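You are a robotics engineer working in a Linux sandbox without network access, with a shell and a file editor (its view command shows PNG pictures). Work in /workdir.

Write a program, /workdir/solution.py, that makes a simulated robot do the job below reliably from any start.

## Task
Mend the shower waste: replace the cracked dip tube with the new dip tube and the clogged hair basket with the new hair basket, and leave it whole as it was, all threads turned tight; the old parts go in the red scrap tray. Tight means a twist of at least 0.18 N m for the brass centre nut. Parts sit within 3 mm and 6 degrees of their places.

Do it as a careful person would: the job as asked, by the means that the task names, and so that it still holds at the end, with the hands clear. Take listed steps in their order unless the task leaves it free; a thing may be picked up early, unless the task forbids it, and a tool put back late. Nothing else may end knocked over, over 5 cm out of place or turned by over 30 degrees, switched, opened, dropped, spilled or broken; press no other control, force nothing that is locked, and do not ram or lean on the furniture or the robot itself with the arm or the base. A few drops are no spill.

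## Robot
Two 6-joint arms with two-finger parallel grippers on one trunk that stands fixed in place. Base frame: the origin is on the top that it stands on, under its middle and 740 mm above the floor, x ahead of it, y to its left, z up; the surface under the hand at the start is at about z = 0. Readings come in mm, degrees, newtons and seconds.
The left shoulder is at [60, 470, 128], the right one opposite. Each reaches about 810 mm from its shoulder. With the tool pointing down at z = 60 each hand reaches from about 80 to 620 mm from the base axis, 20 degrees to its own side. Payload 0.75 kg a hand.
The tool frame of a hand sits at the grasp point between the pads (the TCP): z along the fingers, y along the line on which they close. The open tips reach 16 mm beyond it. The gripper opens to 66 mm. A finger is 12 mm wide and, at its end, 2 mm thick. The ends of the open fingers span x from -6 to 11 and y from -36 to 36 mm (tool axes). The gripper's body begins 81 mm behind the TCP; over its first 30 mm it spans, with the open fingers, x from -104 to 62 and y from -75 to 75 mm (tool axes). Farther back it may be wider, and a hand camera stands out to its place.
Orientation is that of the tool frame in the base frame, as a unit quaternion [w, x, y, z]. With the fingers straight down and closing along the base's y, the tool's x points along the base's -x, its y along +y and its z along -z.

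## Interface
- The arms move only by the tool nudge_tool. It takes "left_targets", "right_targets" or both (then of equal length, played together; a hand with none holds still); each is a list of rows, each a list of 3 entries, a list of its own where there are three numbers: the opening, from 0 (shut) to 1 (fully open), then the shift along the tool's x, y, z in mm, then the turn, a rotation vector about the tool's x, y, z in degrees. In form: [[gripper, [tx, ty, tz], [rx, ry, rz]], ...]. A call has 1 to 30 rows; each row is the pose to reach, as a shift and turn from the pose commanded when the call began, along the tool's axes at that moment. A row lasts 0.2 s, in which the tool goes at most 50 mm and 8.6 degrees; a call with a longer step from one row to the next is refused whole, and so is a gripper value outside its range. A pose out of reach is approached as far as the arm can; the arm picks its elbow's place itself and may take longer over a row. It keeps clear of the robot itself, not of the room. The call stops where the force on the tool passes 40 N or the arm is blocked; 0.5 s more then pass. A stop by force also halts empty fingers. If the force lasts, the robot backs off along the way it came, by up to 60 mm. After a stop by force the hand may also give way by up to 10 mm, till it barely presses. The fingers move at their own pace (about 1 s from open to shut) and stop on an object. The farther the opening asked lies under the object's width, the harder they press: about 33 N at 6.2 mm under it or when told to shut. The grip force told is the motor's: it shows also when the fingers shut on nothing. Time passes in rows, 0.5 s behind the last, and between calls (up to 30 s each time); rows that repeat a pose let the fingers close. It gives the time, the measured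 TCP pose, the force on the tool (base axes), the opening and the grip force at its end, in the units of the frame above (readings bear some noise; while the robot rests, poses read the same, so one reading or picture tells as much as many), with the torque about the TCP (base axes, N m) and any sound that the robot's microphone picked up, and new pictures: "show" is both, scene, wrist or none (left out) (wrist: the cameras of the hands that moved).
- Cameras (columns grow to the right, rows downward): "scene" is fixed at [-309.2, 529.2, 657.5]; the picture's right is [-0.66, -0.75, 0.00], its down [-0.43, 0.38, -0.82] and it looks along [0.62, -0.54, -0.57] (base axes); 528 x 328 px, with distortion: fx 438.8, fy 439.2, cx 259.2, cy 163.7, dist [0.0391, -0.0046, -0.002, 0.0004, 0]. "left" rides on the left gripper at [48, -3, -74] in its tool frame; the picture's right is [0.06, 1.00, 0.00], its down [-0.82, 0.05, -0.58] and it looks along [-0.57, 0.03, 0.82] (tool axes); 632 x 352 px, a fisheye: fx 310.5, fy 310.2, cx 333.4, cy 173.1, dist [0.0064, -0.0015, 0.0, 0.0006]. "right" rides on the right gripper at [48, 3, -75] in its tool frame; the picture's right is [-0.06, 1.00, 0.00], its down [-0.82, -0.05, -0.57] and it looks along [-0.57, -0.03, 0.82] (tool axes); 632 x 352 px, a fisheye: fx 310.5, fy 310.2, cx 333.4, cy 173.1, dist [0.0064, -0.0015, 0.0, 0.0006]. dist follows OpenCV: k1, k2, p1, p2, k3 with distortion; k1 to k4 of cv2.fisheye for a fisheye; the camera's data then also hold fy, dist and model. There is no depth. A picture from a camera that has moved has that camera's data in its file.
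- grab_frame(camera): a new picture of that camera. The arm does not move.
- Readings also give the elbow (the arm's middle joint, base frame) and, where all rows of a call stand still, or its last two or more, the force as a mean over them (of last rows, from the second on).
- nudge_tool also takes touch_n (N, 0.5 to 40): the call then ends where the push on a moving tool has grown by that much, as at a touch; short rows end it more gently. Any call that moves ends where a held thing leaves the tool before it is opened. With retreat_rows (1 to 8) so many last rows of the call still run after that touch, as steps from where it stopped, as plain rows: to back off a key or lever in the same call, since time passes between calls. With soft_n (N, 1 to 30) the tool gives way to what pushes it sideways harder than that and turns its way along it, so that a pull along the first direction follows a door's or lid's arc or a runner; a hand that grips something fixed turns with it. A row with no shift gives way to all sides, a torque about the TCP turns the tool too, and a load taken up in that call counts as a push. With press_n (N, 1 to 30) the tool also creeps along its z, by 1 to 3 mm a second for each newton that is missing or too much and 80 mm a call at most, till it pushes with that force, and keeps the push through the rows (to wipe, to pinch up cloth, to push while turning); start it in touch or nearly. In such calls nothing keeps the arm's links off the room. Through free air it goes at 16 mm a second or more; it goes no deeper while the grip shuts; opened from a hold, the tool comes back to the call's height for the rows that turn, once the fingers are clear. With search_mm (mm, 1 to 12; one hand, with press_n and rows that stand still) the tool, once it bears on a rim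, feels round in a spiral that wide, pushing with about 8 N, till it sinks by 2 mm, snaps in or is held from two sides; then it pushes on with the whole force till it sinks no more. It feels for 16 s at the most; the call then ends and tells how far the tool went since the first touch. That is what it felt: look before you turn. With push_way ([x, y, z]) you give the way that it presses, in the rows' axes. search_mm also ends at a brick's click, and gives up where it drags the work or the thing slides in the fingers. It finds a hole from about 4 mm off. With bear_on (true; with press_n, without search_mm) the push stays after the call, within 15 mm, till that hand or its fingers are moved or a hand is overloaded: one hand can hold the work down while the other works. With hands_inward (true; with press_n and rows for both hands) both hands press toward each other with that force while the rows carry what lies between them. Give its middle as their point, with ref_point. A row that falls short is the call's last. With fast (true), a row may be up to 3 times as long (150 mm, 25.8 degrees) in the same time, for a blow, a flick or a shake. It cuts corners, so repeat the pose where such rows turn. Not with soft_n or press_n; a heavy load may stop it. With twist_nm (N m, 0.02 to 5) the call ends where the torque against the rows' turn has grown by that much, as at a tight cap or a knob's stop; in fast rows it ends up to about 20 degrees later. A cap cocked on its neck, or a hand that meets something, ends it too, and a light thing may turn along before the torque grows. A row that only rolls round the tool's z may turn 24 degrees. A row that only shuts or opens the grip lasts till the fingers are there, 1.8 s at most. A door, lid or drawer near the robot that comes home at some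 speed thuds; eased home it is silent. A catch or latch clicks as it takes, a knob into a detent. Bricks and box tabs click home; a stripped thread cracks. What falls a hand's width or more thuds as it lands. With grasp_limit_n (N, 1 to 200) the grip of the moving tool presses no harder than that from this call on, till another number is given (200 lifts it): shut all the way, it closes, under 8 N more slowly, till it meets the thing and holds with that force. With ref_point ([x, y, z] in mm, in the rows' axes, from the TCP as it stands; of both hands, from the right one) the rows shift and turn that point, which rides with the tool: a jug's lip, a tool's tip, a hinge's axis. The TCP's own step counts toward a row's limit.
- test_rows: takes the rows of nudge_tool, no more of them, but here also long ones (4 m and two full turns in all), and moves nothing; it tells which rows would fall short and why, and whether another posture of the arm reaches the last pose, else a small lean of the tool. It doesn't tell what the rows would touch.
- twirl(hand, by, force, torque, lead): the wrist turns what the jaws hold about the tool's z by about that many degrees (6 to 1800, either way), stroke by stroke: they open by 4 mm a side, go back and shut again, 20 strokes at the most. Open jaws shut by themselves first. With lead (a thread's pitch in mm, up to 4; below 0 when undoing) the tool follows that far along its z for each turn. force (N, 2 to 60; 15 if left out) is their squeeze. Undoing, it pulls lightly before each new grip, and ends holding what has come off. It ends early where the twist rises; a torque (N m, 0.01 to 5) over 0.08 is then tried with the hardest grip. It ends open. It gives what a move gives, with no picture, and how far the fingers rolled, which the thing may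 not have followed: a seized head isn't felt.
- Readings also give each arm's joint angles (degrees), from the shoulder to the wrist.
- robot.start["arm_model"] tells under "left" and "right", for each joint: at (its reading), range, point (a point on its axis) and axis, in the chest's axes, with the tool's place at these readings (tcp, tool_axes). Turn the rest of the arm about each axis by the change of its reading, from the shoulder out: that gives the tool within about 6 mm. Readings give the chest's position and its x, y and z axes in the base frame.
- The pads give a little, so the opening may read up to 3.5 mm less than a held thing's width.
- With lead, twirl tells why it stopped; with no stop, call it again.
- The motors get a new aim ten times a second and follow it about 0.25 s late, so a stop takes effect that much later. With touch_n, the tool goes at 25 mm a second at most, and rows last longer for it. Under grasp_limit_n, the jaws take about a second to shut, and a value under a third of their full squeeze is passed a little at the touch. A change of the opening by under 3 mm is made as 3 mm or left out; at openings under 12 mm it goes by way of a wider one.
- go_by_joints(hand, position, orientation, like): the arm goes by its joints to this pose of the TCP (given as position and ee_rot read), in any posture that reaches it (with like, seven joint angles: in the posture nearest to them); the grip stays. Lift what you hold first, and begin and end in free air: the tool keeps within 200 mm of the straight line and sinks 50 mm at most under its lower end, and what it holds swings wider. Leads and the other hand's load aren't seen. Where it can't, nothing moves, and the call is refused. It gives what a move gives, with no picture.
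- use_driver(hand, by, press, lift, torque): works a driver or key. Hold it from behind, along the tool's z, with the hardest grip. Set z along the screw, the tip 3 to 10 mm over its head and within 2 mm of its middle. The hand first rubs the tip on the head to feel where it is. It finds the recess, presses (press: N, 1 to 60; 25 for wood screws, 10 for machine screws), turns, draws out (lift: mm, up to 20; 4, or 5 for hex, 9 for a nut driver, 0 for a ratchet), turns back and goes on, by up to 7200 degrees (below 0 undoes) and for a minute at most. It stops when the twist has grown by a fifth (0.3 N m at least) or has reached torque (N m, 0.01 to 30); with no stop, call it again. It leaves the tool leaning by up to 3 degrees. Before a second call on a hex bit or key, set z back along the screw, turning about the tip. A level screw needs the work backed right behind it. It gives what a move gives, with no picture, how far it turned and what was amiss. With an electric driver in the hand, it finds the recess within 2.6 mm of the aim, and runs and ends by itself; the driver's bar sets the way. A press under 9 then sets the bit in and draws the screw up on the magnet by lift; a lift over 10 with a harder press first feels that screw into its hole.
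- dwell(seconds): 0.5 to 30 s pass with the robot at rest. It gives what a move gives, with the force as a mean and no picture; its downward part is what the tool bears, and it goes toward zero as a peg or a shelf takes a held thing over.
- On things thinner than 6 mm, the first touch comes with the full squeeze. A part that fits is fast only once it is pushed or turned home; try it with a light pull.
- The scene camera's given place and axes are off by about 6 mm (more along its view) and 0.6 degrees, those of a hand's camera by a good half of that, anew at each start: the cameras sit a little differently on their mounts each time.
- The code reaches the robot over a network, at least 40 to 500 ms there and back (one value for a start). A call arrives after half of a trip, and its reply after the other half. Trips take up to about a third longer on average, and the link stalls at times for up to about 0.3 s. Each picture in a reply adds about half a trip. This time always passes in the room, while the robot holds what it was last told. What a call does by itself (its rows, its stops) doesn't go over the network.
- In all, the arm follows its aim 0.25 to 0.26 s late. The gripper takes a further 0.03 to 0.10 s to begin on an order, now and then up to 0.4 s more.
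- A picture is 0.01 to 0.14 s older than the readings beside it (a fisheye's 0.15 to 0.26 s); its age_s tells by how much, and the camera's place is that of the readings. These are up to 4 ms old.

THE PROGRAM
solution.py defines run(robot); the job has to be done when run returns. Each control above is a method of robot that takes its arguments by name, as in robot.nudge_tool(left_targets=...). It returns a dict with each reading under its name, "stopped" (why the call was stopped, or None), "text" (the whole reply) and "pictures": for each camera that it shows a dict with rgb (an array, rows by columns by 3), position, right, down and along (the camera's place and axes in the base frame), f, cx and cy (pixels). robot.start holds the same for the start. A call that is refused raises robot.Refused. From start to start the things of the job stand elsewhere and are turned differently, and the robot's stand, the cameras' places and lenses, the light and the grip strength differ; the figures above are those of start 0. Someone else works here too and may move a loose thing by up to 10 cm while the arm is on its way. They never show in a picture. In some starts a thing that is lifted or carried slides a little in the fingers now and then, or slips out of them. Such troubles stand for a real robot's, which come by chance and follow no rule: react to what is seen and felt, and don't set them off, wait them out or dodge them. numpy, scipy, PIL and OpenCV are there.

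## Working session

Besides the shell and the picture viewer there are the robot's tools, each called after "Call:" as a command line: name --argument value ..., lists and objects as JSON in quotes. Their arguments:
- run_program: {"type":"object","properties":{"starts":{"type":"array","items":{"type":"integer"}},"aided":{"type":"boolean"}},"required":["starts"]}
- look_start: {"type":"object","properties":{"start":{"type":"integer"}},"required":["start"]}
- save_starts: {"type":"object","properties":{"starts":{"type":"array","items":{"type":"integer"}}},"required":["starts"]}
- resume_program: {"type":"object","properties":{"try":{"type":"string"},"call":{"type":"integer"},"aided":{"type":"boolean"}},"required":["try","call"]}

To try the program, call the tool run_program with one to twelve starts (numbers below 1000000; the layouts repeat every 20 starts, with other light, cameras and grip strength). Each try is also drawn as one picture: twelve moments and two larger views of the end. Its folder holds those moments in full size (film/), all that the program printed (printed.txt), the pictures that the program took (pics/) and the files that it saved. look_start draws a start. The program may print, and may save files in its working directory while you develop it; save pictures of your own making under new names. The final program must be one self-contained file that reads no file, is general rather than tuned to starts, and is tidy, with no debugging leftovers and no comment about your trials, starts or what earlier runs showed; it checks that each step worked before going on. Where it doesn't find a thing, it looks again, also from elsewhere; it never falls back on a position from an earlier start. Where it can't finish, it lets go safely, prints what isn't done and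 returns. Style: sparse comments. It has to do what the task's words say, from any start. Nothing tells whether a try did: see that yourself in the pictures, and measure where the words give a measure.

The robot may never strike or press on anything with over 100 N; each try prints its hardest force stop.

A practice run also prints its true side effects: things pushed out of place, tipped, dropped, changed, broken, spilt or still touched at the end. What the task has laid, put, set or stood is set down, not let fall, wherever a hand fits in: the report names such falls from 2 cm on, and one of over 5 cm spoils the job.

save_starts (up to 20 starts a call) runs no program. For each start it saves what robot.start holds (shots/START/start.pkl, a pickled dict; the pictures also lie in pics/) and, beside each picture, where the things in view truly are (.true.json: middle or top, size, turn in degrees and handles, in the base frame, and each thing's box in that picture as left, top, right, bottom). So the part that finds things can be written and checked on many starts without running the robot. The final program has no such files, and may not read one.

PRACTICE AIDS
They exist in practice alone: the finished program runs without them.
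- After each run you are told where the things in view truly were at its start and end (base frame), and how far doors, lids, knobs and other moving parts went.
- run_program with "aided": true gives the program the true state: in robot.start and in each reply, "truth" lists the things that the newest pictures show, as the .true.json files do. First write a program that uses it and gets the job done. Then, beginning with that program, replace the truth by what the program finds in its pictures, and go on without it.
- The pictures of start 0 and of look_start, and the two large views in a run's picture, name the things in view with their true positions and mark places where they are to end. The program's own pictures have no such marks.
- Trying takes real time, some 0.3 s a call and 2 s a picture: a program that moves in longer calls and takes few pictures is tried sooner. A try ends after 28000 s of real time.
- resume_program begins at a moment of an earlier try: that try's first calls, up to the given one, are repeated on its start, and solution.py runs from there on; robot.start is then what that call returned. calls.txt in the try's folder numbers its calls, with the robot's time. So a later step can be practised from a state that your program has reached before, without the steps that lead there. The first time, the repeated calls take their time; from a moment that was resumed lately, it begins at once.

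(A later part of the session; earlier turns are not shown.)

```bash
cd /workdir; ls; ls runs | tail -20; cat src/a_head.py; cat src/c_arm.py
```

```text
__pycache__
dev
pics
runs
shots
solution.py
src
start0
017_start0
018_start0
019_start0
020_start0
021_start0
022_start0
023_start0
024_start0
025_start0
026_start0
027_start1
027_start10
027_start12
027_start14
027_start17
027_start19
027_start2
027_start4
027_start5
027_start8
"""Mends a shower waste: takes it apart, swaps the dip tube and the hair basket, and builds it up again.

All parts are round, so they are found by fitting their circular edges to the hand cameras' pictures.
The arms first calibrate themselves on the waste. The nearer one works the cover and the nut while the other holds
the body down; the right one clears away the old parts and the left one brings the new.
"""
from functools import lru_cache

import cv2
import numpy as np
from scipy.optimize import least_squares
from scipy.spatial.transform import Rotation

UP = np.array([0.0, 0.0, 1.0])


def unit(v):
    v = np.asarray(v, float)
    return v / np.linalg.norm(v)


def norm(v):
    return float(np.linalg.norm(v))


def angle(a, b):
    return float(np.degrees(np.arccos(np.clip(unit(a) @ unit(b), -1, 1))))


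def turn(vector):
    return Rotation.from_rotvec(vector, degrees=True).as_matrix()


def turn_of(matrix):
    return Rotation.from_matrix(matrix).as_rotvec(degrees=True)


def swing(a, b):
    """The least rotation that takes direction a to b."""
    c = np.cross(a, b)
    return turn(unit(c) * angle(a, b)) if norm(c) > 1e-9 else np.eye(3)


def frame(z, y):
    z = unit(z)
    y = unit(y - z * (y @ z))
    return np.column_stack([np.cross(y, z), y, z])


def heading(degrees):
    return np.array([np.cos(np.radians(degrees)), np.sin(np.radians(degrees)), 0.0])


def bearing(v):
    return float(np.degrees(np.arctan2(v[1], v[0])))


def down(yaw, tilt=0.0):
    """Fingers down, the hand camera looking toward the given bearing; tilt swings the tips that way."""
    return turn(-tilt * heading(yaw + 90)) @ frame(-UP, heading(yaw + 90))




JOINTS = [0, 1, 3, 4, 5, 6]
STIFFNESS = np.array([0.75, 4.6, 4.0, 0.17, 0.65, 0.18])  # N m per degree
SAG = np.array([0.0, -1.1, -0.38, 0.0, -0.05, 0.0])
REACH, HAND = 580.0, 200.0  # shoulder to wrist with the elbow still bent; wrist to TCP


class Trouble(Exception):
    pass


class Lost(Exception):
    """The part is not in the fingers."""


class Arm:
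    """One arm, in calibrated poses. Its joints stick, so their aims lead them by the play that friction leaves."""

    def __init__(self, robot, name):
        self.robot, self.name = robot, name
        model, chest = robot.start['arm_model'][name], np.array(robot.start['chest position'])
        self.zero = np.array(model['at'])[JOINTS]
        self.pivots = np.array(model['point'])[JOINTS] + chest
        self.spindles = np.array([unit(model['axis'][j]) for j in JOINTS])
        self.tool = chest + model['tcp'], Rotation.from_matrix(np.array(model['tool_axes']).T).as_matrix()
        self.shoulder = self.pivots[1]
        self.side = np.sign(self.shoulder[1])
        self.offsets, self.lead, self.grip = np.zeros(6), np.zeros(6), 1.0
        self.load = self.hold = None
        self.read(robot.start)
        self.eye, self.gaze, _ = camera_mount(robot.start['pictures'][name], self.position, self.axes, self.width)

    def read(self, reply):
        """Joint angles and pose are both rounded, so the two readings are merged."""
        w, x, y, z = reply[self.name + '_ee_rot']
        joints = np.array(reply[self.name + '_joint angles'])[JOINTS]
        position, axes, jacobian = self.kinematics(joints)
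        error = np.r_[reply[self.name + '_position'] - position, turn_of(Rotation.from_quat([x, y, z, w]).as_matrix() @ axes.T)]
        weighted = jacobian.T * [0.2, 0.2, 0.2, 1, 1, 1]
        self.joints = joints + self.offsets + np.linalg.solve(weighted @ jacobian + np.eye(6), weighted @ error)
        self.position, self.axes, _ = self.kinematics(self.joints)
        self.width, self.reply = reply[self.name + '_width'], reply
        return reply

    def kinematics(self, joints):
        """The TCP's position and axes, and their change per degree of each joint."""
        steps = turn(self.spindles * (joints - self.zero)[:, None])
        rotation, shift, spindles, pivots = np.eye(3), np.zeros(3), [], []
        for step, spindle, pivot in zip(steps, self.spindles, self.pivots):
            spindles.append(rotation @ spindle)
            pivots.append(rotation @ pivot + shift)
            rotation = rotation @ step
            shift = pivots[-1] - rotation @ pivot
        position = rotation @ self.tool[0] + shift
        jacobian = np.hstack([np.radians(np.cross(spindles, position - np.array(pivots))), spindles]).T
        return position, rotation @ self.tool[1], jacobian

    def solve(self, position, axes, joints):
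        for _ in range(12):
            p, a, jacobian = self.kinematics(joints)
            error = np.r_[position - p, turn_of(axes @ a.T)]
            step = np.linalg.solve(jacobian.T @ jacobian + 0.01 * np.eye(6), jacobian.T @ error)
            joints = joints + step / max(1, abs(step).max() / 25)
            if abs(jacobian @ step).max() < 0.05:
                break
        return joints

    def toward(self, point):
        return bearing(point - self.shoulder)

    def reaches(self, position, axes):
        return norm(position - HAND * axes[:, 2] - self.shoulder) < REACH

    def slant(self, position):
        """The least tilt of the fingers away from the shoulder with which the arm reaches this far."""
        return next((t for t in range(0, 40, 2) if self.reaches(position, down(self.toward(position), t))), 40)

    def move(self, position=None, axes=None, grip=None, force=None, pace=22.0, **options):
        """Goes straight to a pose. With force, it expects to meet something there and bears on it with that many N."""
        position = self.position if position is None else np.array(position, float)
        axes = self.axes if axes is None else axes
        self.grip = self.grip if grip is None else grip
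        shift, twist = position - self.position, turn_of(axes @ self.axes.T)
        count = int(np.ceil(max(norm(shift) / pace, norm(twist) / 4.5))) + 2
        joints, lead, bias = self.joints, self.lead, SAG - self.offsets
        aims = [self.kinematics(joints + bias + lead)[:2]]
        for k in range(1, count + 1):
            share = np.sin(k / count * np.pi / 2)
            place = self.position + share * shift
            before, joints = joints, self.solve(place, turn(share * twist) @ self.axes, joints)
            play = np.array([0.15, 0.0016 * norm((place - self.shoulder)[:2]), 0.37, 0.1, 0.15, 0.15])
            if force is None:
                lead = np.clip(np.clip(lead, -play, play) + 15 * play * (joints - before), -play, play)
            else:
                strain = np.degrees(self.kinematics(joints)[2][:3].T @ force) / 1000 / STIFFNESS
                goal = strain + play * np.clip(5 * (joints - self.joints + strain), -1, 1)
                lead = self.lead + share * (goal - self.lead)
            aims.append(self.kinematics(joints + bias + lead)[:2])
        start = self.joints
        reply = self.send(aims, **options)
        self.lead = joints + lead - self.joints
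        if reply['stopped']:
            self.lead = np.zeros(6)
        elif force is None:
            slid = (abs(self.joints - start) > 0.2) & (lead * (self.joints - start) > 0.9 * play * abs(self.joints - start))
            self.lead = np.clip(self.lead + 0.6 * slid * (lead - self.lead), -play - 0.2, play + 0.2)
        if self.load:
            if reply['stopped']:
                self.rest()
            if self.width < self.load.width - 8:
                self.load.pose, self.load = self.held(), None
                raise Lost()
        return reply

    def send(self, aims, **options):
        path = aims[:1]
        for position, axes in aims[1:]:
            p, a = path[-1]
            twist = turn_of(axes @ a.T)
            count = int(max(norm(position - p) / 45, norm(twist) / 8)) + 1
            path += [(p + (position - p) * k / count, turn(twist * k / count) @ a) for k in range(1, count + 1)]
        for first in range(0, len(path) - 1, 30):
            p, a = path[first]
            rows = [[self.grip, ((q - p) @ a).tolist(), turn_of(a.T @ b).tolist()] for q, b in path[first + 1:first + 31]]
            if self.read(self.robot.nudge_tool(**{self.name + '_targets': rows}, **options))['stopped']:
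                break
        return self.reply

    def rest(self, grip=None, **options):
        """Keeps the aims as they are; the fingers may move."""
        self.grip = self.grip if grip is None else grip
        aim = self.joints + self.lead
        self.read(self.robot.nudge_tool(**{self.name + '_targets': [[self.grip, [0, 0, 0], [0, 0, 0]]]}, **options))
        self.lead = aim - self.joints
        return self.reply

    def roll(self, degrees, grip=None, step=20.0, **options):
        """Turns the wrist alone, once the fingers have moved; clockwise from above is positive."""
        count, aim = int(np.ceil(abs(degrees) / step)), self.joints + self.lead
        self.grip = self.grip if grip is None else grip
        rows = [[self.grip, [0, 0, 0], [0, 0, degrees * k / count]] for k in range(grip is None, count + 1)]
        self.read(self.robot.nudge_tool(**{self.name + '_targets': rows}, **options))
        self.lead = np.r_[(aim - self.joints)[:5], 0] * (not self.reply['stopped'])
        return self.reply

    def settle(self, position, axes, within=1.0, height=1.5, tries=6):
        """Moves and corrects until the TCP is that near, sideways and in height."""
        for _ in range(tries):
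            self.move(position, axes)
            miss = self.position - position
            if norm(miss[:2]) < within and abs(miss[2]) < height and norm(turn_of(axes @ self.axes.T)) < 1.2:
                return True
        return False

    def held(self):
        return Pose(self.position + self.axes @ self.hold.foot, self.axes @ self.hold.axis)

    def keep(self, pose):
        self.hold = Pose((pose.foot - self.position) @ self.axes, pose.axis @ self.axes)

    def placing(self, foot, yaw):
        """The tool's pose that has the held part stand upright there."""
        axes = down(yaw, np.degrees(np.arctan2(-self.hold.axis[0], -self.hold.axis[2])))
        axes = swing(axes @ self.hold.axis, UP) @ axes
        return foot - axes @ self.hold.foot, axes

    def look(self):
        picture = self.rest(show='wrist')['pictures'][self.name]
        view = View(picture, self.position + self.axes @ self.eye, self.axes @ self.gaze)
        mask_fingers(view, self.position, self.axes, self.width)
        return view


def calibrate(arms, sightings):
    """Finds the joints' offsets from sightings (arm, joints, middle and axis in the tool frame) of the shut waste."""

    def misfit(x):
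        rows = [x[:18] / np.tile([1, 1, 1, 2, 2, 2, 0.5, 0.5, 0.5], 2) * 0.6]
        for arm, joints, middle, axis in sightings:
            own = x[9 * arms.index(arm):][:9]
            position, axes, _ = arm.kinematics(joints + own[:6])
            axes = axes @ turn(own[6:])
            rows.append(np.r_[position + axes @ middle - np.r_[x[18:], 90], np.degrees(axes @ axis)[:2] * 1.5]
                        * 130 / norm(middle - arm.eye))
        return np.concatenate(rows)

    guess = np.median([arm.kinematics(q)[0] + arm.kinematics(q)[1] @ middle for arm, q, middle, _ in sightings], axis=0)
    x = least_squares(misfit, np.r_[np.zeros(18), guess[:2]], loss='soft_l1', f_scale=3).x
    x = least_squares(misfit, x, loss='cauchy', f_scale=1.5).x
    for arm, own in zip(arms, (x[:9], x[9:18])):
        arm.offsets = arm.offsets + own[:6]
        arm.eye, arm.gaze = turn(own[6:]) @ arm.eye, turn(own[6:]) @ arm.gaze
        arm.read(arm.reply)
    return Pose(np.r_[x[18:], 0])
```

```bash
cd /workdir; cat src/d_job.py
```

```text
class Thing:
    """Something round to look for; its tint shows on the ring (radius, height)."""

    def __init__(self, name, shape, ring=None, tint=None):
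        self.name, self.shape, self.ring, self.tint = name, shape, ring, tint
        self.pose = None

    def seen_in(self, view, prior, spread, depth=5.0, lean=3.0, others=(), least=0.4):
        pose = view.fit(self.shape, prior, spread, depth, lean, others)
        if pose.score * min(1, pose.seen / 0.3) < least or angle(pose.axis, prior.axis) > 15:
            return None
        if self.tint and norm(view.tint(pose, *self.ring) - self.tint) > 0.22:
            return None
        return pose


class Part(Thing):
    """Heights of its foot in the waste: seat when home, entry when it first meets it.
    The fingertips go down to tips above its foot and shut to width."""

    def __init__(self, name, shape, seat, entry, tips, width, ring=None, tint=None):
        super().__init__(name, shape, ring, tint)
        self.seat, self.entry, self.tips, self.width = seat, entry, tips, width

    def grasp(self, pose, yaw, tilt):
        axes = swing(UP, pose.axis) @ down(yaw, tilt)
        t = np.radians(tilt)
        pad = np.array([0.3 if self.width < 30 else 2.5, 0, 11])
        return pose.at(self.tips + 6.1 * np.sin(t) + 5.6 * np.cos(t)) - axes @ pad, axes


SURVEY = [(250, 110, 0), (140, 130, 0), (170, 280, 0), (70, 290, -85)]
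TIP = np.array([3.4, 0.0, 16.6])
CLEAR = 118.0  # height above everything on the table
STROKE, LOOSE = 200.0, 84.0  # degrees of one turn of the wrist; the nut's height at the thread's start
AJAR = 0.58
FEEL = [np.zeros(3)] * 3 + [r * heading(a) for r in (1.2, 2.2) for a in (0, 180, 90, 270)]


class Job:
    def __init__(self, robot):
        self.arms = self.left, self.right = Arm(robot, 'left'), Arm(robot, 'right')
        self.cover = Part('cover', COVER, 67, 74.5, 34, 22.6)
        self.nut = Part('nut', NUT, 76, 89, 2.5, 25.5, (9, 14), (0.12, 0.62))
        self.old_basket = Part('clogged basket', OLD_BASKET, 45, 89, 22, 47.5, (20.5, 30), (0.1, 0.32))
        self.old_tube = Part('cracked tube', TUBE, 18, 40.5, 38.5, 47.5, (37, 37), (0.05, 0.35))
        self.new_tube = Part('new tube', TUBE, 18, 40.5, 38.5, 47.5, (37, 37), (0.0, 0.04))
        self.new_basket = Part('new basket', BASKET, 45, 89, 22, 47, (20.5, 30), (-0.3, -0.1))
        self.waste = Thing('waste', SHUT)
        self.stack = [self.old_tube, self.old_basket, self.nut, self.cover]
        self.tray = self.room = self.worker = self.helper = None

    def restack(self, stack):
        self.stack, self.waste.shape = stack, BODY
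        for part in stack:
            self.waste.shape = self.waste.shape.carrying(part.shape, part.seat, part is self.cover)

    # ---- getting about and looking

    def travel(self, arm, position, axes, grip=None):
        """Goes to a pose by way of a safe height."""
        height = CLEAR + (norm(arm.hold.foot) - 12 if arm.load else 22)
        if norm((position - arm.position)[:2]) > 30 or angle(arm.axes[:, 0], axes[:, 0]) > 30:
            if arm.position[2] < height - 8:
                arm.move(np.r_[arm.position[:2], height])
            if position[2] < height - 8:
                arm.move(np.r_[position[:2], height], axes, grip)
        arm.move(position, axes, grip)
        if norm(arm.position - position) > 12:
            arm.move(position, axes)
        if norm(arm.position - position) > 20:
            raise Trouble(f'the {arm.name} hand did not get to {position.round()}')

    def withdraw(self, arm):
        self.travel(arm, np.array([150, 320 * arm.side, 220]), down(-40 * arm.side), 1.0)

    def peek(self, arm, point, yaw, gap=45.0):
        """A picture with the point between the open fingers, gap ahead of them."""
        tilt = arm.slant(point + gap * UP - 20 * heading(arm.toward(point)))
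        axes = down(arm.toward(point), tilt) if tilt > 12 else turn(-tilt * heading(arm.toward(point) + 90)) @ down(yaw)
        self.travel(arm, point + axes @ [gap / 3, 0, -gap], axes, 1.0)
        return arm.look()

    def search(self, arm, thing):
        """Looks for a thing from high up, at several places round where it last was."""
        floor = Pose(np.r_[thing.pose.foot[:2], 2])
        way = arm.toward(floor.foot)
        for shift in (0 * UP, 80 * heading(way + 180), 90 * heading(way + 90), 90 * heading(way - 90)):
            point = floor.at(60) + shift
            point[0] = max(point[0], 150 - abs(point[1]) / 1.2)
            pose = thing.seen_in(self.peek(arm, point, way, 170), floor, 170, 8, 4, least=0.5)
            if pose:
                return pose
        raise Trouble(f'the {thing.name} was not found')

    def find(self, arm, thing, yaw):
        """Brings the hand over a thing and measures where it is."""
        for _ in range(4):
            view = self.peek(arm, thing.pose.at(thing.shape.height), yaw)
            flat = thing in (self.waste, self.nut, self.cover)
            pose = thing.seen_in(view, Pose(thing.pose.foot), 25, 3, 0.5 if flat else 3)
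            near = pose and norm(pose.foot - thing.pose.foot) < 18
            thing.pose = pose or self.search(arm, thing)
            if near:
                return view
        raise Trouble(f'the {thing.name} was not seen clearly')

    def seated(self, view, part, height):
        """The part's height in the waste, if it stands there upright at about this height."""
        waste = self.waste.pose
        pose = part.seen_in(view, waste.raised(height), 4, 8, 4, [(BODY, waste)], 0.3)
        if pose and waste.offset(pose.at(part.shape.height))[0] < 2.5 and angle(pose.axis, waste.axis) < 5:
            return waste.offset(pose.foot)[1]
        return None

    def survey(self):
        shots = []
        for arm in self.arms:
            for x, y, yaw in SURVEY:
                arm.move([x, y * arm.side, 250], down(yaw * arm.side))
                shots.append((arm, arm.look(), arm.joints))
        fits = [view.fit(SHUT, Pose([260, -20, 0]), 170, 15, 4) for _, view, _ in shots[0:2] + shots[4:6]]
        waste = max(fits, key=lambda p: p.score * min(1, p.seen / 0.7))
        for arm in self.arms:
            way = arm.toward(waste.foot)
            for swivel, least in ((0, 0), (-0.8 * way, 0), (0, 25)):
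                tilt = max(least, arm.slant(waste.at(165) - 50 * heading(way)))
                axes = down(way, tilt) @ turn([0, 0, -swivel])
                arm.move(waste.at(100) + axes @ [35, 0, -75], axes)
                shots.append((arm, arm.look(), arm.joints))
            self.withdraw(arm)
        sightings = []
        for arm, view, joints in shots:
            pose, (position, axes, _) = view.fit(SHUT, waste, 28, 15, 4), arm.kinematics(joints)
            if pose.score > 0.4 and pose.seen > 0.55:
                sightings.append((arm, joints, (pose.at(90) - position) @ axes, pose.axis @ axes))
        self.waste.pose = calibrate(self.arms, sightings)
        for arm, view, joints in shots:
            position, axes, _ = arm.kinematics(joints + arm.offsets)
            view.eye, view.axes = position + axes @ arm.eye, axes @ arm.gaze
        views = [view for _, view, _ in shots]
        self.tray = find_tray(views[4:8])
        for part in (self.new_tube, self.new_basket):
            poses = [part.seen_in(view, Pose([280, 230, 5]), 170, least=0.5) for view in views[:3]]
            part.pose = max(filter(None, poses), key=lambda p: p.score * p.seen, default=Pose([280, 230, 5]))
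        self.worker, self.helper = sorted(self.arms, key=lambda arm: norm(self.waste.pose.foot - arm.shoulder))
        views = []
        for x in (100, -20):
            self.worker.move([x, 235 * self.worker.side, 250], down(0))
            views.append(self.worker.look())
        self.room = find_room(views)

    # ---- handling

    def take(self, arm, part, yaw, tilt=0.0):
        """Shuts the fingers on a part that was just seen."""
        for _ in range(3):
            position, axes = part.grasp(part.pose, yaw, tilt)
            self.travel(arm, position + max(24, part.shape.height - part.tips + 12) * UP, axes, min(1.0, (part.width + 22) / 66))
            arm.settle(position + 14 * UP, axes, 1.5, 4, 2)
            arm.settle(position, axes, 1.0, 1.2, 4)
            pose = part.seen_in(arm.look(), part.pose, 6, 2, 1.5, least=0.3)
            if pose is None:
                break
            part.pose = Pose(pose.foot, part.pose.axis)
            miss = part.grasp(part.pose, yaw, tilt)[0] - arm.position
            if norm(miss[:2]) < 2.5 and abs(miss[2]) < 2.5:
                arm.keep(part.pose)
                arm.hold.foot[1] = 0
                arm.rest(0.0)
                if abs(arm.width - part.width) < 4:
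                    arm.load = part
                    return
                break
        self.release(arm, part)
        raise Lost()

    def release(self, arm, part):
        arm.load = None
        arm.move(force=0 * UP)
        arm.rest(min(1.0, (part.width + 14) / 66))
        arm.move(arm.position + 35 * UP)

    def check_load(self, arm):
        """Measures how the part lies in the fingers."""
        view = arm.look()
        pose = arm.load.seen_in(view, arm.held(), 5, 4, 3, least=0.3) or arm.load.seen_in(view, arm.held(), 15, 15, 15, least=0.35)
        if pose:
            arm.keep(pose)
        return view

    def see_waste(self, arm, depth=2.0):
        """Measures the held part and the waste under it in one picture."""
        view = self.check_load(arm)
        return self.waste.seen_in(view, self.waste.pose, 10, depth, 0.5 if depth < 4 else 4, [(arm.load.shape, arm.held())])

    def lift_out(self, arm, part):
        """Draws the held part out of the waste; False if the waste comes along."""
        position, axes = arm.position, arm.axes
        arm.move(position + 10 * UP, axes)
        waste = self.see_waste(arm, 10)
        if waste and waste.foot[2] > self.waste.pose.foot[2] + 4:
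            arm.move(position, axes, force=-2 * UP)
            return False
        for height in range(25, int(part.entry - part.seat) + 30, 20):
            arm.move(position + height * UP, axes)
        return True

    def set_down(self, arm, foot, yaw):
        """Stands the held part there; False if it meets something on the way down."""
        part = arm.load
        self.travel(arm, *arm.placing(foot + 60 * UP, yaw))
        self.check_load(arm)
        for height in (30, 8):
            arm.move(*arm.placing(foot + height * UP, yaw), touch_n=12 if height < 10 else 16)
            if arm.held().foot[2] > foot[2] + height + 6:
                arm.move(*arm.placing(foot + 80 * UP, yaw))
                return False
        arm.move(*arm.placing(foot, yaw), force=-3 * UP)
        part.pose = Pose(np.r_[arm.held().foot[:2], foot[2]])
        self.release(arm, part)
        return True

    def park(self, arm, yaw):
        """Stands the held part on the bare table between the arm's foot and the post."""
        need = arm.load.shape.radius + 25
        for _ in range(4):
            cost = np.linalg.norm(CELLS - [80, 200 * arm.side], axis=2) + 20 * np.maximum(0, max(need, 55) - self.room)
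            spot = CELLS.reshape(-1, 2)[np.where(np.linalg.norm(CELLS, axis=2) > 165, cost, np.inf).argmin()]
            self.room = np.minimum(self.room, np.linalg.norm(CELLS - spot, axis=2) - need + 20)
            if self.set_down(arm, np.r_[spot, 0], yaw):
                return
        raise Trouble(f'there is no room for the {arm.load.name}')

    def insert(self, arm, part, yaw, push):
        """Sets the held part into the waste; where it lands on the rim, it is lifted and tried again."""
        above = part.entry + (8 if part is self.cover else 14)
        self.travel(arm, *arm.placing(self.waste.pose.at(CLEAR - 8), yaw))
        self.travel(arm, *arm.placing(self.waste.pose.at(max(above, 68)), yaw))
        for shift in FEEL:
            for height in (part.entry + 4, None):
                waste = self.see_waste(arm)
                if waste is None:
                    raise Trouble('the waste was not seen')
                self.waste.pose = waste = Pose(waste.foot)
                if height or norm((arm.held().foot - waste.foot - shift)[:2]) > 0.9:
                    arm.settle(*arm.placing(waste.at(part.entry + 4) + shift, yaw), 0.6, 1.5, 4)
            goal = max(part.entry - 7, part.seat)
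            arm.move(*arm.placing(waste.at(goal) + shift, yaw))
            if waste.offset(arm.held().foot)[1] < part.entry - 2.8:
                return
            arm.move(*arm.placing(waste.at(part.entry + 7) + shift, yaw))
        raise Trouble(f'the {part.name} did not go in')

    def press_home(self, arm, part, height, yaw, forces):
        waste = self.waste.pose
        for step in np.arange(waste.offset(arm.held().foot)[1] - 15, height + 4, -15):
            arm.move(*arm.placing(waste.at(step), yaw))
        for force in forces:
            arm.move(*arm.placing(waste.at(height), yaw), force=-force * UP)
            if waste.offset(arm.held().foot)[1] < height + 1.5:
                break

    # ---- the steps

    def hold_down(self, arm, force):
        """Presses on the flange with the shut fingers, which come in low from the arm's own side."""
        way = arm.toward(self.waste.pose.foot)
        axes = down(way, 55) @ turn([0, 0, -90 * arm.side])
        spot = self.waste.pose.at(76) - 61.5 * heading(way)
        if angle(arm.axes[:, 2], -UP) < 40:
            arm.move(spot - 130 * heading(way) + 130 * UP, down(way + 90 * arm.side), grip=1.0)
        arm.move(spot + 25 * UP - 50 * axes[:, 2], axes, grip=1.0)
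        pose = self.waste.seen_in(arm.look(), self.waste.pose, 14, 6, 1.5, least=0.3)
        if pose is None:
            return None
        spot = pose.at(76) - 61.5 * heading(way) - axes @ TIP
        arm.rest(0.0)
        arm.settle(spot + 6 * UP, axes, height=2.5)
        for share in (0.3, 1.0):
            arm.move(spot, axes, force=-share * force * UP)
        return (spot, axes) if arm.position[2] > spot[2] - 4 else None

    def let_up(self, arm):
        way = arm.toward(self.waste.pose.foot)
        arm.move(arm.position + 8 * UP - 45 * arm.axes[:, 2])
        arm.move(self.waste.pose.at(206) - 190 * heading(way), down(way + 90 * arm.side), grip=1.0)
        self.withdraw(arm)

    def cover_yaw(self):
        """The fingers close in line with the helper's, so that the waste cannot tip toward them."""
        return self.helper.toward(self.waste.pose.foot) + 70 * self.helper.side

    def open_cover(self):
        arm, part, yaw = self.worker, self.cover, self.cover_yaw()
        self.find(arm, self.waste, yaw)
        arm.move(arm.position + 30 * UP - 30 * heading(arm.toward(arm.position)))
        pressing = self.hold_down(self.helper, 10)
        self.find(arm, self.waste, yaw)
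        part.pose = self.waste.pose.raised(part.seat)
        self.take(arm, part, yaw)
        position, axes = arm.position, arm.axes
        for force in range(4, 36, 4):
            if force > 16:
                self.helper.move(*pressing, force=(6 - force) * UP)
            if 'pop' in arm.move(position, axes, force=force * UP)['text'] or arm.position[2] > position[2] + 9:
                break
        self.restack(self.stack[:3])
        arm.move(position + 32 * UP, axes)
        self.let_up(self.helper)
        self.park(arm, yaw)

    def over_nut(self, arm, height, yaw):
        """The TCP's place for turning the nut."""
        return self.nut.grasp(self.waste.pose.raised(height), yaw, 0)

    def undo_nut(self):
        arm, part = self.worker, self.nut
        yaw = 0.35 * arm.toward(self.waste.pose.foot)
        height = self.seated(self.find(arm, self.waste, yaw), part, part.seat)
        print('nut at', height)
        self.travel(arm, *self.over_nut(arm, part.seat + 20, yaw - STROKE / 2), AJAR)
        for stroke in range(24):
            position, axes = self.over_nut(arm, min(LOOSE, part.seat + 0.7 * stroke), yaw - STROKE / 2)
            if stroke % 3 == 0:
                self.waste.pose = Pose((self.waste.seen_in(arm.look(), self.waste.pose, 6, 2, 0.5) or self.waste.pose).foot)
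            if stroke == 0 or norm(arm.position - position) > 2:
                arm.settle(position, axes, 1.0, 1.2, 4)
            if stroke == 0:
                arm.rest(0.0)
                arm.move(position, axes, force=-15 * UP)
                arm.roll(-40, step=5)
                arm.move(force=0 * UP)
                arm.roll(40 - STROKE)
            else:
                arm.roll(-STROKE, 0.0)
            if stroke >= 12 and stroke % 3 == 0:
                arm.load = part
                arm.keep(self.waste.pose.raised(LOOSE))
                if self.lift_out(arm, part):
                    self.restack(self.stack[:2])
                    return self.park(arm, yaw)
                arm.load = None
                arm.move(force=0 * UP)
            arm.roll(STROKE, AJAR)
        raise Trouble('the nut did not come off')

    def scrap(self, part, along):
        arm = self.right
        yaw = arm.toward(self.waste.pose.foot)
        self.find(arm, self.waste, yaw)
        part.pose = self.waste.pose.raised(part.seat)
        self.take(arm, part, yaw, arm.slant(self.waste.pose.at(CLEAR + 40)))
        if not self.lift_out(arm, part):
            raise Trouble(f'the {part.name} is stuck')
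        self.restack(self.stack[:-1])
        for _ in range(5):
            spot = self.tray[0] + along * heading(self.tray[1])
            yaw = arm.toward(spot)
            self.travel(arm, *arm.placing(spot + CLEAR * UP - 40 * heading(yaw), yaw))
            view = self.check_load(arm)
            view.hide(part.shape, arm.held())
            self.tray = find_tray([view], self.tray)
            better = self.tray[0] + along * heading(self.tray[1])
            if norm(better - spot) < 25 and self.set_down(arm, better, yaw):
                return
        raise Trouble('no place in the tray')

    def fit_spare(self, part):
        arm = self.left
        yaw = arm.toward(part.pose.foot)
        self.find(arm, part, yaw)
        self.take(arm, part, yaw, arm.slant(self.waste.pose.at(CLEAR + 40)))
        arm.move(arm.position + 45 * UP)
        yaw = arm.toward(self.waste.pose.foot)
        self.insert(arm, part, yaw, 4)
        self.press_home(arm, part, part.seat, yaw, (3, 8, 14))
        self.release(arm, part)
        self.restack(self.stack + [part])
        print(part.name, 'seated', self.seated(self.find(arm, self.waste, yaw), part, part.seat))

    def do_up_nut(self):
        arm, part = self.worker, self.nut
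        yaw = 0.35 * arm.toward(self.waste.pose.foot)
        self.find(arm, part, yaw)
        self.take(arm, part, yaw)
        self.insert(arm, part, yaw, 3)
        self.press_home(arm, part, LOOSE, yaw, (3,))
        arm.load = None
        self.restack(self.stack + [part])
        arm.roll(STROKE / 2)
        for stroke in range(20):
            arm.move(force=0 * UP)
            arm.roll(-STROKE, AJAR)
            view = arm.look()
            self.waste.pose = Pose((self.waste.seen_in(view, self.waste.pose, 6, 2, 0.5) or self.waste.pose).foot)
            height = self.seated(view, part, LOOSE - 0.7 * stroke)
            print('nut at', height); tr(arm, 'nut', 'body')
            position, axes = self.over_nut(arm, max(part.seat, LOOSE - 0.7 * stroke), yaw + STROKE / 2)
            if norm(arm.position - position) > 1.5:
                arm.settle(position, axes, 1.0, 1.2, 4)
            arm.rest(0.0)
            arm.move(force=-10 * UP)
            q = arm.joints[5]
            arm.roll(STROKE, twist_nm=0.15); say(arm, 'rolled %.0f' % (q - arm.joints[5]))
            if arm.reply['stopped']:
                break
        save(self, 's9.pkl')


def run(robot):
    job = Job(robot)
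    try:
        job.survey()
        job.open_cover()
        job.undo_nut()
        if job.worker is job.left: job.withdraw(job.left)
        job.scrap(job.old_basket, -55)
        job.scrap(job.old_tube, 45)
        job.withdraw(job.right)
        job.fit_spare(job.new_tube)
        job.fit_spare(job.new_basket)
        if job.worker is job.right: job.withdraw(job.left)
        job.do_up_nut()
    finally:
        dump()
```

```bash
cd /workdir; cat src/b_vision.py
```

```text
class Shape:
    """A round part: edges (radius, height, +1 if lighter inside, -1 if outside, else 0) and solids (r0, r1, z0, z1)."""

    def __init__(self, edges, solids):
        self.edges, self.solids = edges, solids
        self.radius = max(s[1] for s in solids)
        self.height = max(s[3] for s in solids)

    def carrying(self, other, z, seen=True):
        edges = [(r, h + z, s) for r, h, s in other.edges] if seen else []
        return Shape(self.edges + edges, self.solids + [(a, b, c + z, d + z) for a, b, c, d in other.solids])


BODY = Shape([(66, 74.5, 0), (66, 68.6, 0), (54.4, 0, 0)],
             [(50.2, 66, 68.6, 74.5), (50.2, 54.4, 0, 68.6), (0, 54.4, 0, 4), (0, 4, 4, 89)])
TUBE = Shape([(49.5, 37, 1), (24, 48, 1), (20.3, 48, -1)], [(20.3, 49.5, 34, 37), (20.3, 24, 0, 48)])
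BASKET = Shape([(24.5, 30, 0), (16.7, 30, -1), (8, 30, 1), (4.3, 30, -1), (18.9, 0, 0)],
               [(16.7, 24.5, 21, 30), (16.7, 18.9, 0, 21), (4.3, 8, 0, 30)])
OLD_BASKET = Shape([(24.5, 30, 0), (16.7, 30, -1), (24.5, 21, 0)], [(0, 24.5, 21, 30), (0, 18.9, 0, 21)])
NUT = Shape([(13.4, 14, 0), (13.4, 3, 0)], [(0, 13.4, 3, 14), (0, 8, 0, 3)])
COVER = Shape([(58, 27.1, 0), (58, 7.7, 0), (10.8, 45.3, 0)],
              [(0, 58, 25.8, 27.1), (0, 30, 27, 30), (0, 58, 7.7, 9), (0, 48, 0, 7.7), (0, 10.8, 27, 45.3)])
SHUT = BODY.carrying(COVER, 67)

CELL = 4
CELLS = np.dstack(np.mgrid[-160:600:CELL, -600:600:CELL]).astype(float)


class Pose:
    """Where a round part is: the middle of its foot, its axis, and how well it was seen."""

    def __init__(self, foot, axis=UP, score=0.0, seen=0.0):
        self.foot, self.axis, self.score, self.seen = np.array(foot, float), unit(axis), score, seen

    def at(self, height):
        return self.foot + self.axis * height

    def raised(self, height):
        return Pose(self.at(height), self.axis)

    def offset(self, point):
        """How far a point lies beside the axis, and how far along it."""
        along = float((point - self.foot) @ self.axis)
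        return norm(point - self.at(along)), along


def hidden(points, eye, shape, pose, margin=-0.3):
    """Which points the shape's solids hide from the eye."""
    axes = swing(UP, pose.axis)
    p, e = (points - pose.foot) @ axes, (eye - pose.foot) @ axes
    d = e - p
    dz = np.where(abs(d[:, 2]) < 1e-6, 1e-6, d[:, 2])
    nearest = -(p[:, :2] * d[:, :2]).sum(1) / np.maximum((d[:, :2] ** 2).sum(1), 1e-9)
    out = np.zeros(len(p), bool)
    for r0, r1, z0, z1 in shape.solids:
        t = np.clip(np.sort([(z0 - margin - p[:, 2]) / dz, (z1 + margin - p[:, 2]) / dz], axis=0), 0, 1)
        r = [np.linalg.norm(p[:, :2] + d[:, :2] * k[:, None], axis=1) for k in (t[0], t[1], np.clip(nearest, *t))]
        out |= (t[1] > t[0]) & (r[2] < r1 + margin) & (np.maximum(r[0], r[1]) > r0 - margin)
    return out


def circle(pose, radius, height):
    a = np.linspace(0, 2 * np.pi, 60)
    return pose.foot + np.column_stack([radius * np.cos(a), radius * np.sin(a), np.full(60, height)]) @ swing(UP, pose.axis).T


def tints(lab):
    return lab[..., 1:] / (lab[..., :1] + 16)


def sample(image, uv):
    flat = uv.reshape(-1, uv.shape[-2], 2).astype(np.float32)
    out = cv2.remap(image, flat[..., 0], flat[..., 1], cv2.INTER_LINEAR, borderMode=cv2.BORDER_REPLICATE)
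    return out.reshape(uv.shape[:-1] + image.shape[2:])


class View:
    """A picture of a hand camera, taken from eye; the columns of axes are its right, down and forward."""

    def __init__(self, picture, eye, axes):
        self.rgb, self.eye, self.axes = picture['rgb'], eye, axes
        self.focal = np.array([picture['f'], picture['fy']])
        self.middle = np.array([picture['cx'], picture['cy']])
        self.dist = picture['dist']
        self.free = np.ones(self.rgb.shape[:2], np.uint8)
        self.free[:3] = self.free[-3:] = self.free[:, :3] = self.free[:, -3:] = 0
        lab = cv2.cvtColor(self.rgb.astype(np.float32) / 255, cv2.COLOR_RGB2Lab)
        self.lab = np.dstack([cv2.GaussianBlur(lab[..., k], (0, 0), s) for k, s in enumerate((0.7, 1.0, 1.0))])

    def pixels(self, q):
        r = np.maximum(np.hypot(q[..., 0], q[..., 1]), 1e-9)
        t = np.minimum(np.arctan2(r, q[..., 2]), 1.5)
        k, t2 = self.dist, t * t
        bent = t * (1 + t2 * (k[0] + t2 * (k[1] + t2 * (k[2] + t2 * k[3]))))
        return q[..., :2] * (bent / r)[..., None] * self.focal + self.middle

    def project(self, points):
        return self.pixels((points - self.eye) @ self.axes)

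    def index(self, uv):
        h, w = self.free.shape
        return np.clip(uv[..., 1] + 0.5, 0, h - 1).astype(int), np.clip(uv[..., 0] + 0.5, 0, w - 1).astype(int)

    def block(self, outline):
        cv2.fillPoly(self.free, [np.round(self.project(outline)).astype(np.int32)], 0)

    def hide(self, shape, pose):
        rims = np.vstack([circle(pose, r + 2, z) for _, r, *heights in shape.solids for z in heights])
        cv2.fillConvexPoly(self.free, cv2.convexHull(np.round(self.project(rims)).astype(np.int32)), 0)

    @lru_cache(maxsize=2)
    def edge_maps(self, blur):
        """Edge strength for 16 directions: either way, and getting darker along the direction."""
        gx, gy = (cv2.Sobel(self.lab, cv2.CV_32F, k, 1 - k, scale=0.25) for k in (1, 0))
        total = (gx * gx + gy * gy).sum(2) + 1e-3
        disc = cv2.getStructuringElement(cv2.MORPH_ELLIPSE, (2 * blur + 1, 2 * blur + 1))
        maps = np.zeros((32,) + self.free.shape, np.uint8)
        for k in range(8):
            g = gx * float(np.cos(k * np.pi / 8)) + gy * float(np.sin(k * np.pi / 8))
            power = (g * g).sum(2)
            strength = (255 * power / (power + 16) * (power / total) ** 2).astype(np.uint8)
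            for slot, part in ((k, strength), (16 + k, strength * (g[..., 0] < 0)), (24 + k, strength * (g[..., 0] > 0))):
                maps[slot] = np.where(self.free, cv2.GaussianBlur(cv2.dilate(part, disc), (0, 0), 0.5 * blur), 64)
            maps[8 + k] = maps[k]
        return maps

    def outline(self, shape, pose, others=(), pitch=3.0):
        """Unhidden points of the shape's edges in its own axes, with their normals in the picture and their signs."""
        axes, scale = swing(UP, pose.axis), self.focal[0] / norm(pose.at(shape.height / 2) - self.eye)
        points, tangents, signs = [], [], []
        for r, z, sign in shape.edges:
            a = np.linspace(0, 2 * np.pi, int(np.clip(2 * np.pi * r * scale / pitch, 10, 450 / pitch)), endpoint=False)
            points.append(np.column_stack([r * np.cos(a), r * np.sin(a), np.full(len(a), z)]))
            tangents.append(np.column_stack([-np.sin(a), np.cos(a), 0 * a]))
            signs.append(np.full(len(a), sign))
        points, tangents, signs = np.vstack(points), np.vstack(tangents), np.concatenate(signs)
        world = pose.foot + points @ axes.T
        keep = ~hidden(world, self.eye, shape, pose)
        for other, where in others:
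            keep &= ~hidden(world, self.eye, other, where, 1.5)
        t = self.project(world + 0.1 * tangents @ axes.T) - self.project(world)
        normals = np.column_stack([-t[:, 1], t[:, 0]]) / np.maximum(np.linalg.norm(t, axis=1), 1e-9)[:, None]
        return points[keep], normals[keep], signs[keep]

    def candidates(self, shape, pose, spread, depth, others=(), count=3):
        """The best matches of the outline on a grid of places round the pose."""
        points, normals, signs = self.outline(shape, pose, others, 7.0)
        if len(points) < 8:
            return []
        ray = pose.at(shape.height) - self.eye
        blur = 2 if spread * self.focal[0] / norm(ray) > 20 else 1
        step = norm(ray) / self.focal[0] * (blur + 1)
        n, m = int(np.ceil(spread / step)), int(np.ceil(depth / (step * norm(ray) / shape.radius / 1.5)))
        grid = np.mgrid[-n:n + 1, -n:n + 1, -m:m + 1].reshape(3, -1).T * [step, step, depth / max(m, 1)]
        shifts = grid * [1, 1, 0] + grid[:, 2:] * ray / max(abs(ray[2]), 0.5 * norm(ray))
        sector = np.round(np.arctan2(normals[:, 1], normals[:, 0]) / (np.pi / 8)).astype(int)
        slot = np.where(signs == 0, sector % 16, 16 + (sector + 8 * (signs < 0)) % 16)
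        q = ((pose.foot + points @ swing(UP, pose.axis).T - self.eye) @ self.axes).astype(np.float32)
        rows, cols = self.index(self.pixels(q + (shifts @ self.axes).astype(np.float32)[:, None]))
        scores = self.edge_maps(blur)[slot, rows, cols].mean(1)
        found = []
        for _ in range(count):
            k = scores.argmax()
            found.append(Pose(pose.foot + shifts[k], pose.axis, float(scores[k])))
            scores[(abs(grid - grid[k]) <= [1.5 * step, 1.5 * step, 1.01 * depth / max(m, 1)]).all(1)] = 0
        return found

    def snap(self, uv, normals, signs, span):
        """How far along its normal the likeliest edge lies from each point, and its strength from 0 to 1."""
        s = np.arange(-span - 1.5, span + 1.6, 0.5)
        lab = sample(self.lab, uv[:, None] + normals[:, None] * s[:, None])
        g, s = lab[:, 4:] - lab[:, :-4], s[2:-2]
        size = np.linalg.norm(g, axis=2) * (g[..., 0] * signs[:, None] <= 0)
        left, mid, right = size[:, :-2], size[:, 1:-1], size[:, 2:]
        worth = mid / (mid + 8) * (mid >= left) * (mid >= right) * np.exp(-0.5 * (s[1:-1] / span) ** 2)
        i, k = np.arange(len(uv)), worth.argmax(1)
        a, b, c = left[i, k], mid[i, k], right[i, k]
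        fine = 0.25 * (c - a) / np.maximum(2 * b - a - c, 1e-3)
        return s[1:-1][k] + np.clip(fine, -0.25, 0.25), b * b / (b * b + 9) * (worth[i, k] > 0)

    def refine(self, shape, pose, prior, lean, depth, others=(), spans=(5, 4, 3, 2.5, 2, 1.5, 1.5)):
        """Draws the outline onto the picture's edges; lean and depth tell how far the prior may be off."""
        foot, axis, half = pose.foot, pose.axis, shape.height
        for span in spans:
            points, normals, signs = self.outline(shape, Pose(foot, axis), others)
            total, axes = len(points), swing(UP, axis)
            arms = (points - UP * half) @ axes.T
            world = foot + axis * half + arms
            keep = self.free[self.index(self.project(world))] > 0
            if keep.sum() < 15:
                return Pose(foot, axis)
            arms, world, normals, signs = arms[keep], world[keep], normals[keep], signs[keep]
            uv = self.project(world)
            gap, strength = self.snap(uv, normals, signs, span)
            pull = np.column_stack([((self.project(world + 0.1 * e) - uv) * normals).sum(1) * 10 for e in np.eye(3)])
            jacobian = np.column_stack([pull, np.cross(arms, pull) @ axes[:, :2] * np.pi / 180])
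            stiff = np.array([1e-3, 1e-3, 4 / depth ** 2, 4 / lean ** 2, 4 / lean ** 2])
            back = np.r_[prior.at(half) - foot - axis * half, turn_of(swing(axis, prior.axis)) @ axes[:, :2]]
            x = np.zeros(5)
            for width in (span, span / 2, span / 3, span / 3):
                w = strength / (1 + ((gap - jacobian @ x) / width) ** 2) ** 2
                x = np.linalg.solve(jacobian.T @ (jacobian * w[:, None]) + np.diag(stiff), jacobian.T @ (w * gap) + stiff * back)
            top = foot + axis * half + x[:3]
            axis = turn(axes[:, :2] @ x[3:]) @ axis
            foot = top - axis * half
        hits = strength * np.exp(-0.5 * ((gap - jacobian @ x) / 0.7) ** 2)
        return Pose(foot, axis, float(hits.sum() / (len(hits) + 8)), len(hits) / total)

    def fit(self, shape, prior, spread=12.0, depth=8.0, lean=3.0, others=(), tries=4):
        """The best pose of the shape within about spread of the prior; a wide area is searched tile by tile."""
        n = max(0, int(np.ceil((spread - 30) / 50)))
        found = []
        for tile in np.mgrid[-n:n + 1, -n:n + 1, 0:1].reshape(3, -1).T * 50.0:
            if norm(tile) < spread + 30:
                found += self.candidates(shape, Pose(prior.foot + tile, prior.axis), 26 if n else spread, depth, others)
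        found = sorted(found, key=lambda p: -p.score)[:tries + n] + [prior]
        fits = [self.refine(shape, p, prior, lean, depth, others) for p in found]
        return max(fits, key=lambda p: p.score * min(1, p.seen / 0.4))

    def tint(self, pose, radius, height):
        """The median colour, regardless of brightness, on a circle of the part."""
        at = self.index(self.project(circle(pose, radius, height)))
        free = self.free[at] > 0
        return np.median(tints(self.lab[at][free]), axis=0) if free.sum() > 5 else np.full(2, 9.0)

    def ground(self, z):
        """The colours that the picture shows on a level plane, cell by cell, with weights that favour a steep view."""
        points = np.dstack([CELLS, np.full(CELLS.shape[:2], z)])
        at, rays = self.index(self.project(points)), points - self.eye
        rays /= np.linalg.norm(rays, axis=2)[..., None]
        return self.lab[at], self.free[at] * (rays[..., 2] < -0.4) * (rays @ self.axes[:, 2] > 0.55) * rays[..., 2] ** 6


def find_tray(views, last=None):
    """The red tray's middle and the bearing of its long side, or None."""
    votes, weights = np.zeros((2,) + CELLS.shape[:2], np.float32)
    for view in views:
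        lab, weight = view.ground(14)
        red = (tints(lab)[..., 0] > 0.35) & (lab[..., 1] > 0.7 * lab[..., 2])
        weight *= red | (lab[..., 0] > 20)
        votes += weight * np.where(red, 1, -0.7)
        weights += weight
    votes /= np.maximum(weights, 1e-6)
    best, found = 300, None
    for way in np.arange(-90, 90, 3.0) + (last[1] if last else 0):
        inside = (abs(np.mgrid[-40:41, -40:41].transpose(1, 2, 0) * CELL @ turn(way * UP)[:2, :2]) < [122, 102]).all(2)
        score = cv2.filter2D(votes, -1, inside.astype(np.float32), borderType=cv2.BORDER_CONSTANT)
        if last:
            score -= 0.5 * (np.linalg.norm(CELLS - last[0][:2], axis=2) + 2 * abs(way - last[1]))
        if score.max() > best:
            best, found = score.max(), (np.r_[CELLS.reshape(-1, 2)[score.argmax()], 4], way)
    return found


def find_room(views):
    """For each cell, how far the bare table top reaches round it; the top has the commonest colour."""
    labs, weights = (np.array(a) for a in zip(*(view.ground(0) for view in views)))
    weights *= labs[..., 0] > 18
    tint = tints(labs)
    top = np.median(tint[(weights > 0) & (CELLS[..., 0] < 150)], axis=0)
    bare = (weights * np.where(np.linalg.norm(tint - top, axis=3) < 0.08, 1, -1)).sum(0) > 0
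    bare = cv2.medianBlur(bare.astype(np.uint8), 5)
    return cv2.distanceTransform(np.pad(bare, 1), cv2.DIST_L2, 5)[1:-1, 1:-1] * CELL


FINGER = np.array([[-8.74, 0, -25], [-1.86, 0, 16.6], [8.63, 0, 16.6], [16.0, 6.6, -12]])
FINGER_SHADOW = np.array([[-19, -1, -75], [-10, -1, -25], [-2.8, -1, 17.6], [9.6, -1, 17.6], [17, 6, -10], [23, 12, -30],
                          [27, 30, -38], [27, 70, -40], [-5, 70, -75]])


def finger_points(outline, width, side, steps):
    points = np.vstack([a + (b - a) * t[:, None] for a, b, t in zip(outline, outline[1:], steps)])
    return (points + [0, width / 2, 0]) * [1, side, 1]


def camera_mount(picture, position, axes, width):
    """The camera's place and axes in the tool frame, from the outline of the open fingers, and the share that matched."""
    given = Rotation.from_matrix(np.column_stack([picture[k] for k in ('right', 'down', 'along')])).as_matrix()
    view = View(picture, (picture['position'] - position) @ axes, axes.T @ given)
    steps = [np.linspace(0, 0.95, 16), np.linspace(0.2, 0.8, 8), np.linspace(0.1, 1, 16)]
    ends = [np.vstack([finger_points(FINGER, width, s, [t + d for t in steps]) for s in (1, -1)]) for d in (0, 0.01)]
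    q, ahead = ((p - view.eye) @ view.axes for p in ends)

    def seen(x, points=q):
        return view.pixels((points - x[:3]) @ turn(x[3:]))

    t = seen(np.zeros(6), ahead) - seen(np.zeros(6))
    normals = np.column_stack([t[:, 1], -t[:, 0]]) / np.linalg.norm(t, axis=1)[:, None] * np.repeat([1, -1], 40)[:, None]
    light = np.log(cv2.GaussianBlur(view.rgb.max(2).astype(np.float32), (0, 0), 0.7) + 10)
    grid = np.mgrid[-7:7.1:0.7, -7:7.1:0.7, -21:21.1:1.5].reshape(3, -1).T
    uv = view.pixels(q - grid[:, None])
    contrast = np.clip(sample(light, uv + 2.5 * normals) - sample(light, uv - 2.5 * normals), -0.6, 0.6)
    x = np.r_[grid[contrast.mean(1).argmax()], 0, 0, 0]
    stiff = np.array([0.01, 0.01, 0.01, 3, 3, 3])
    for span in (5, 3, 2, 1.5, 1.5):
        uv = seen(x)
        gap, strength = view.snap(uv, normals, np.full(len(uv), -1), span)
        jacobian = np.column_stack([((seen(x + 0.01 * e) - uv) * normals).sum(1) * 100 for e in np.eye(6)])
        w = strength / (1 + (2 * gap / span) ** 2)
        x += np.linalg.solve(jacobian.T @ (jacobian * w[:, None]) + np.diag(stiff), jacobian.T @ (w * gap) - stiff * x)
    return view.eye + view.axes @ x[:3], view.axes @ turn(x[3:]), float(np.mean((abs(gap) < 0.8) & (strength > 0.3)))


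def mask_fingers(view, position, axes, width):
    steps = [np.linspace(0, 1, 6)] * len(FINGER_SHADOW)
    for side in (1, -1):
        view.block(position + finger_points(FINGER_SHADOW, width, side, steps) @ axes.T)
```

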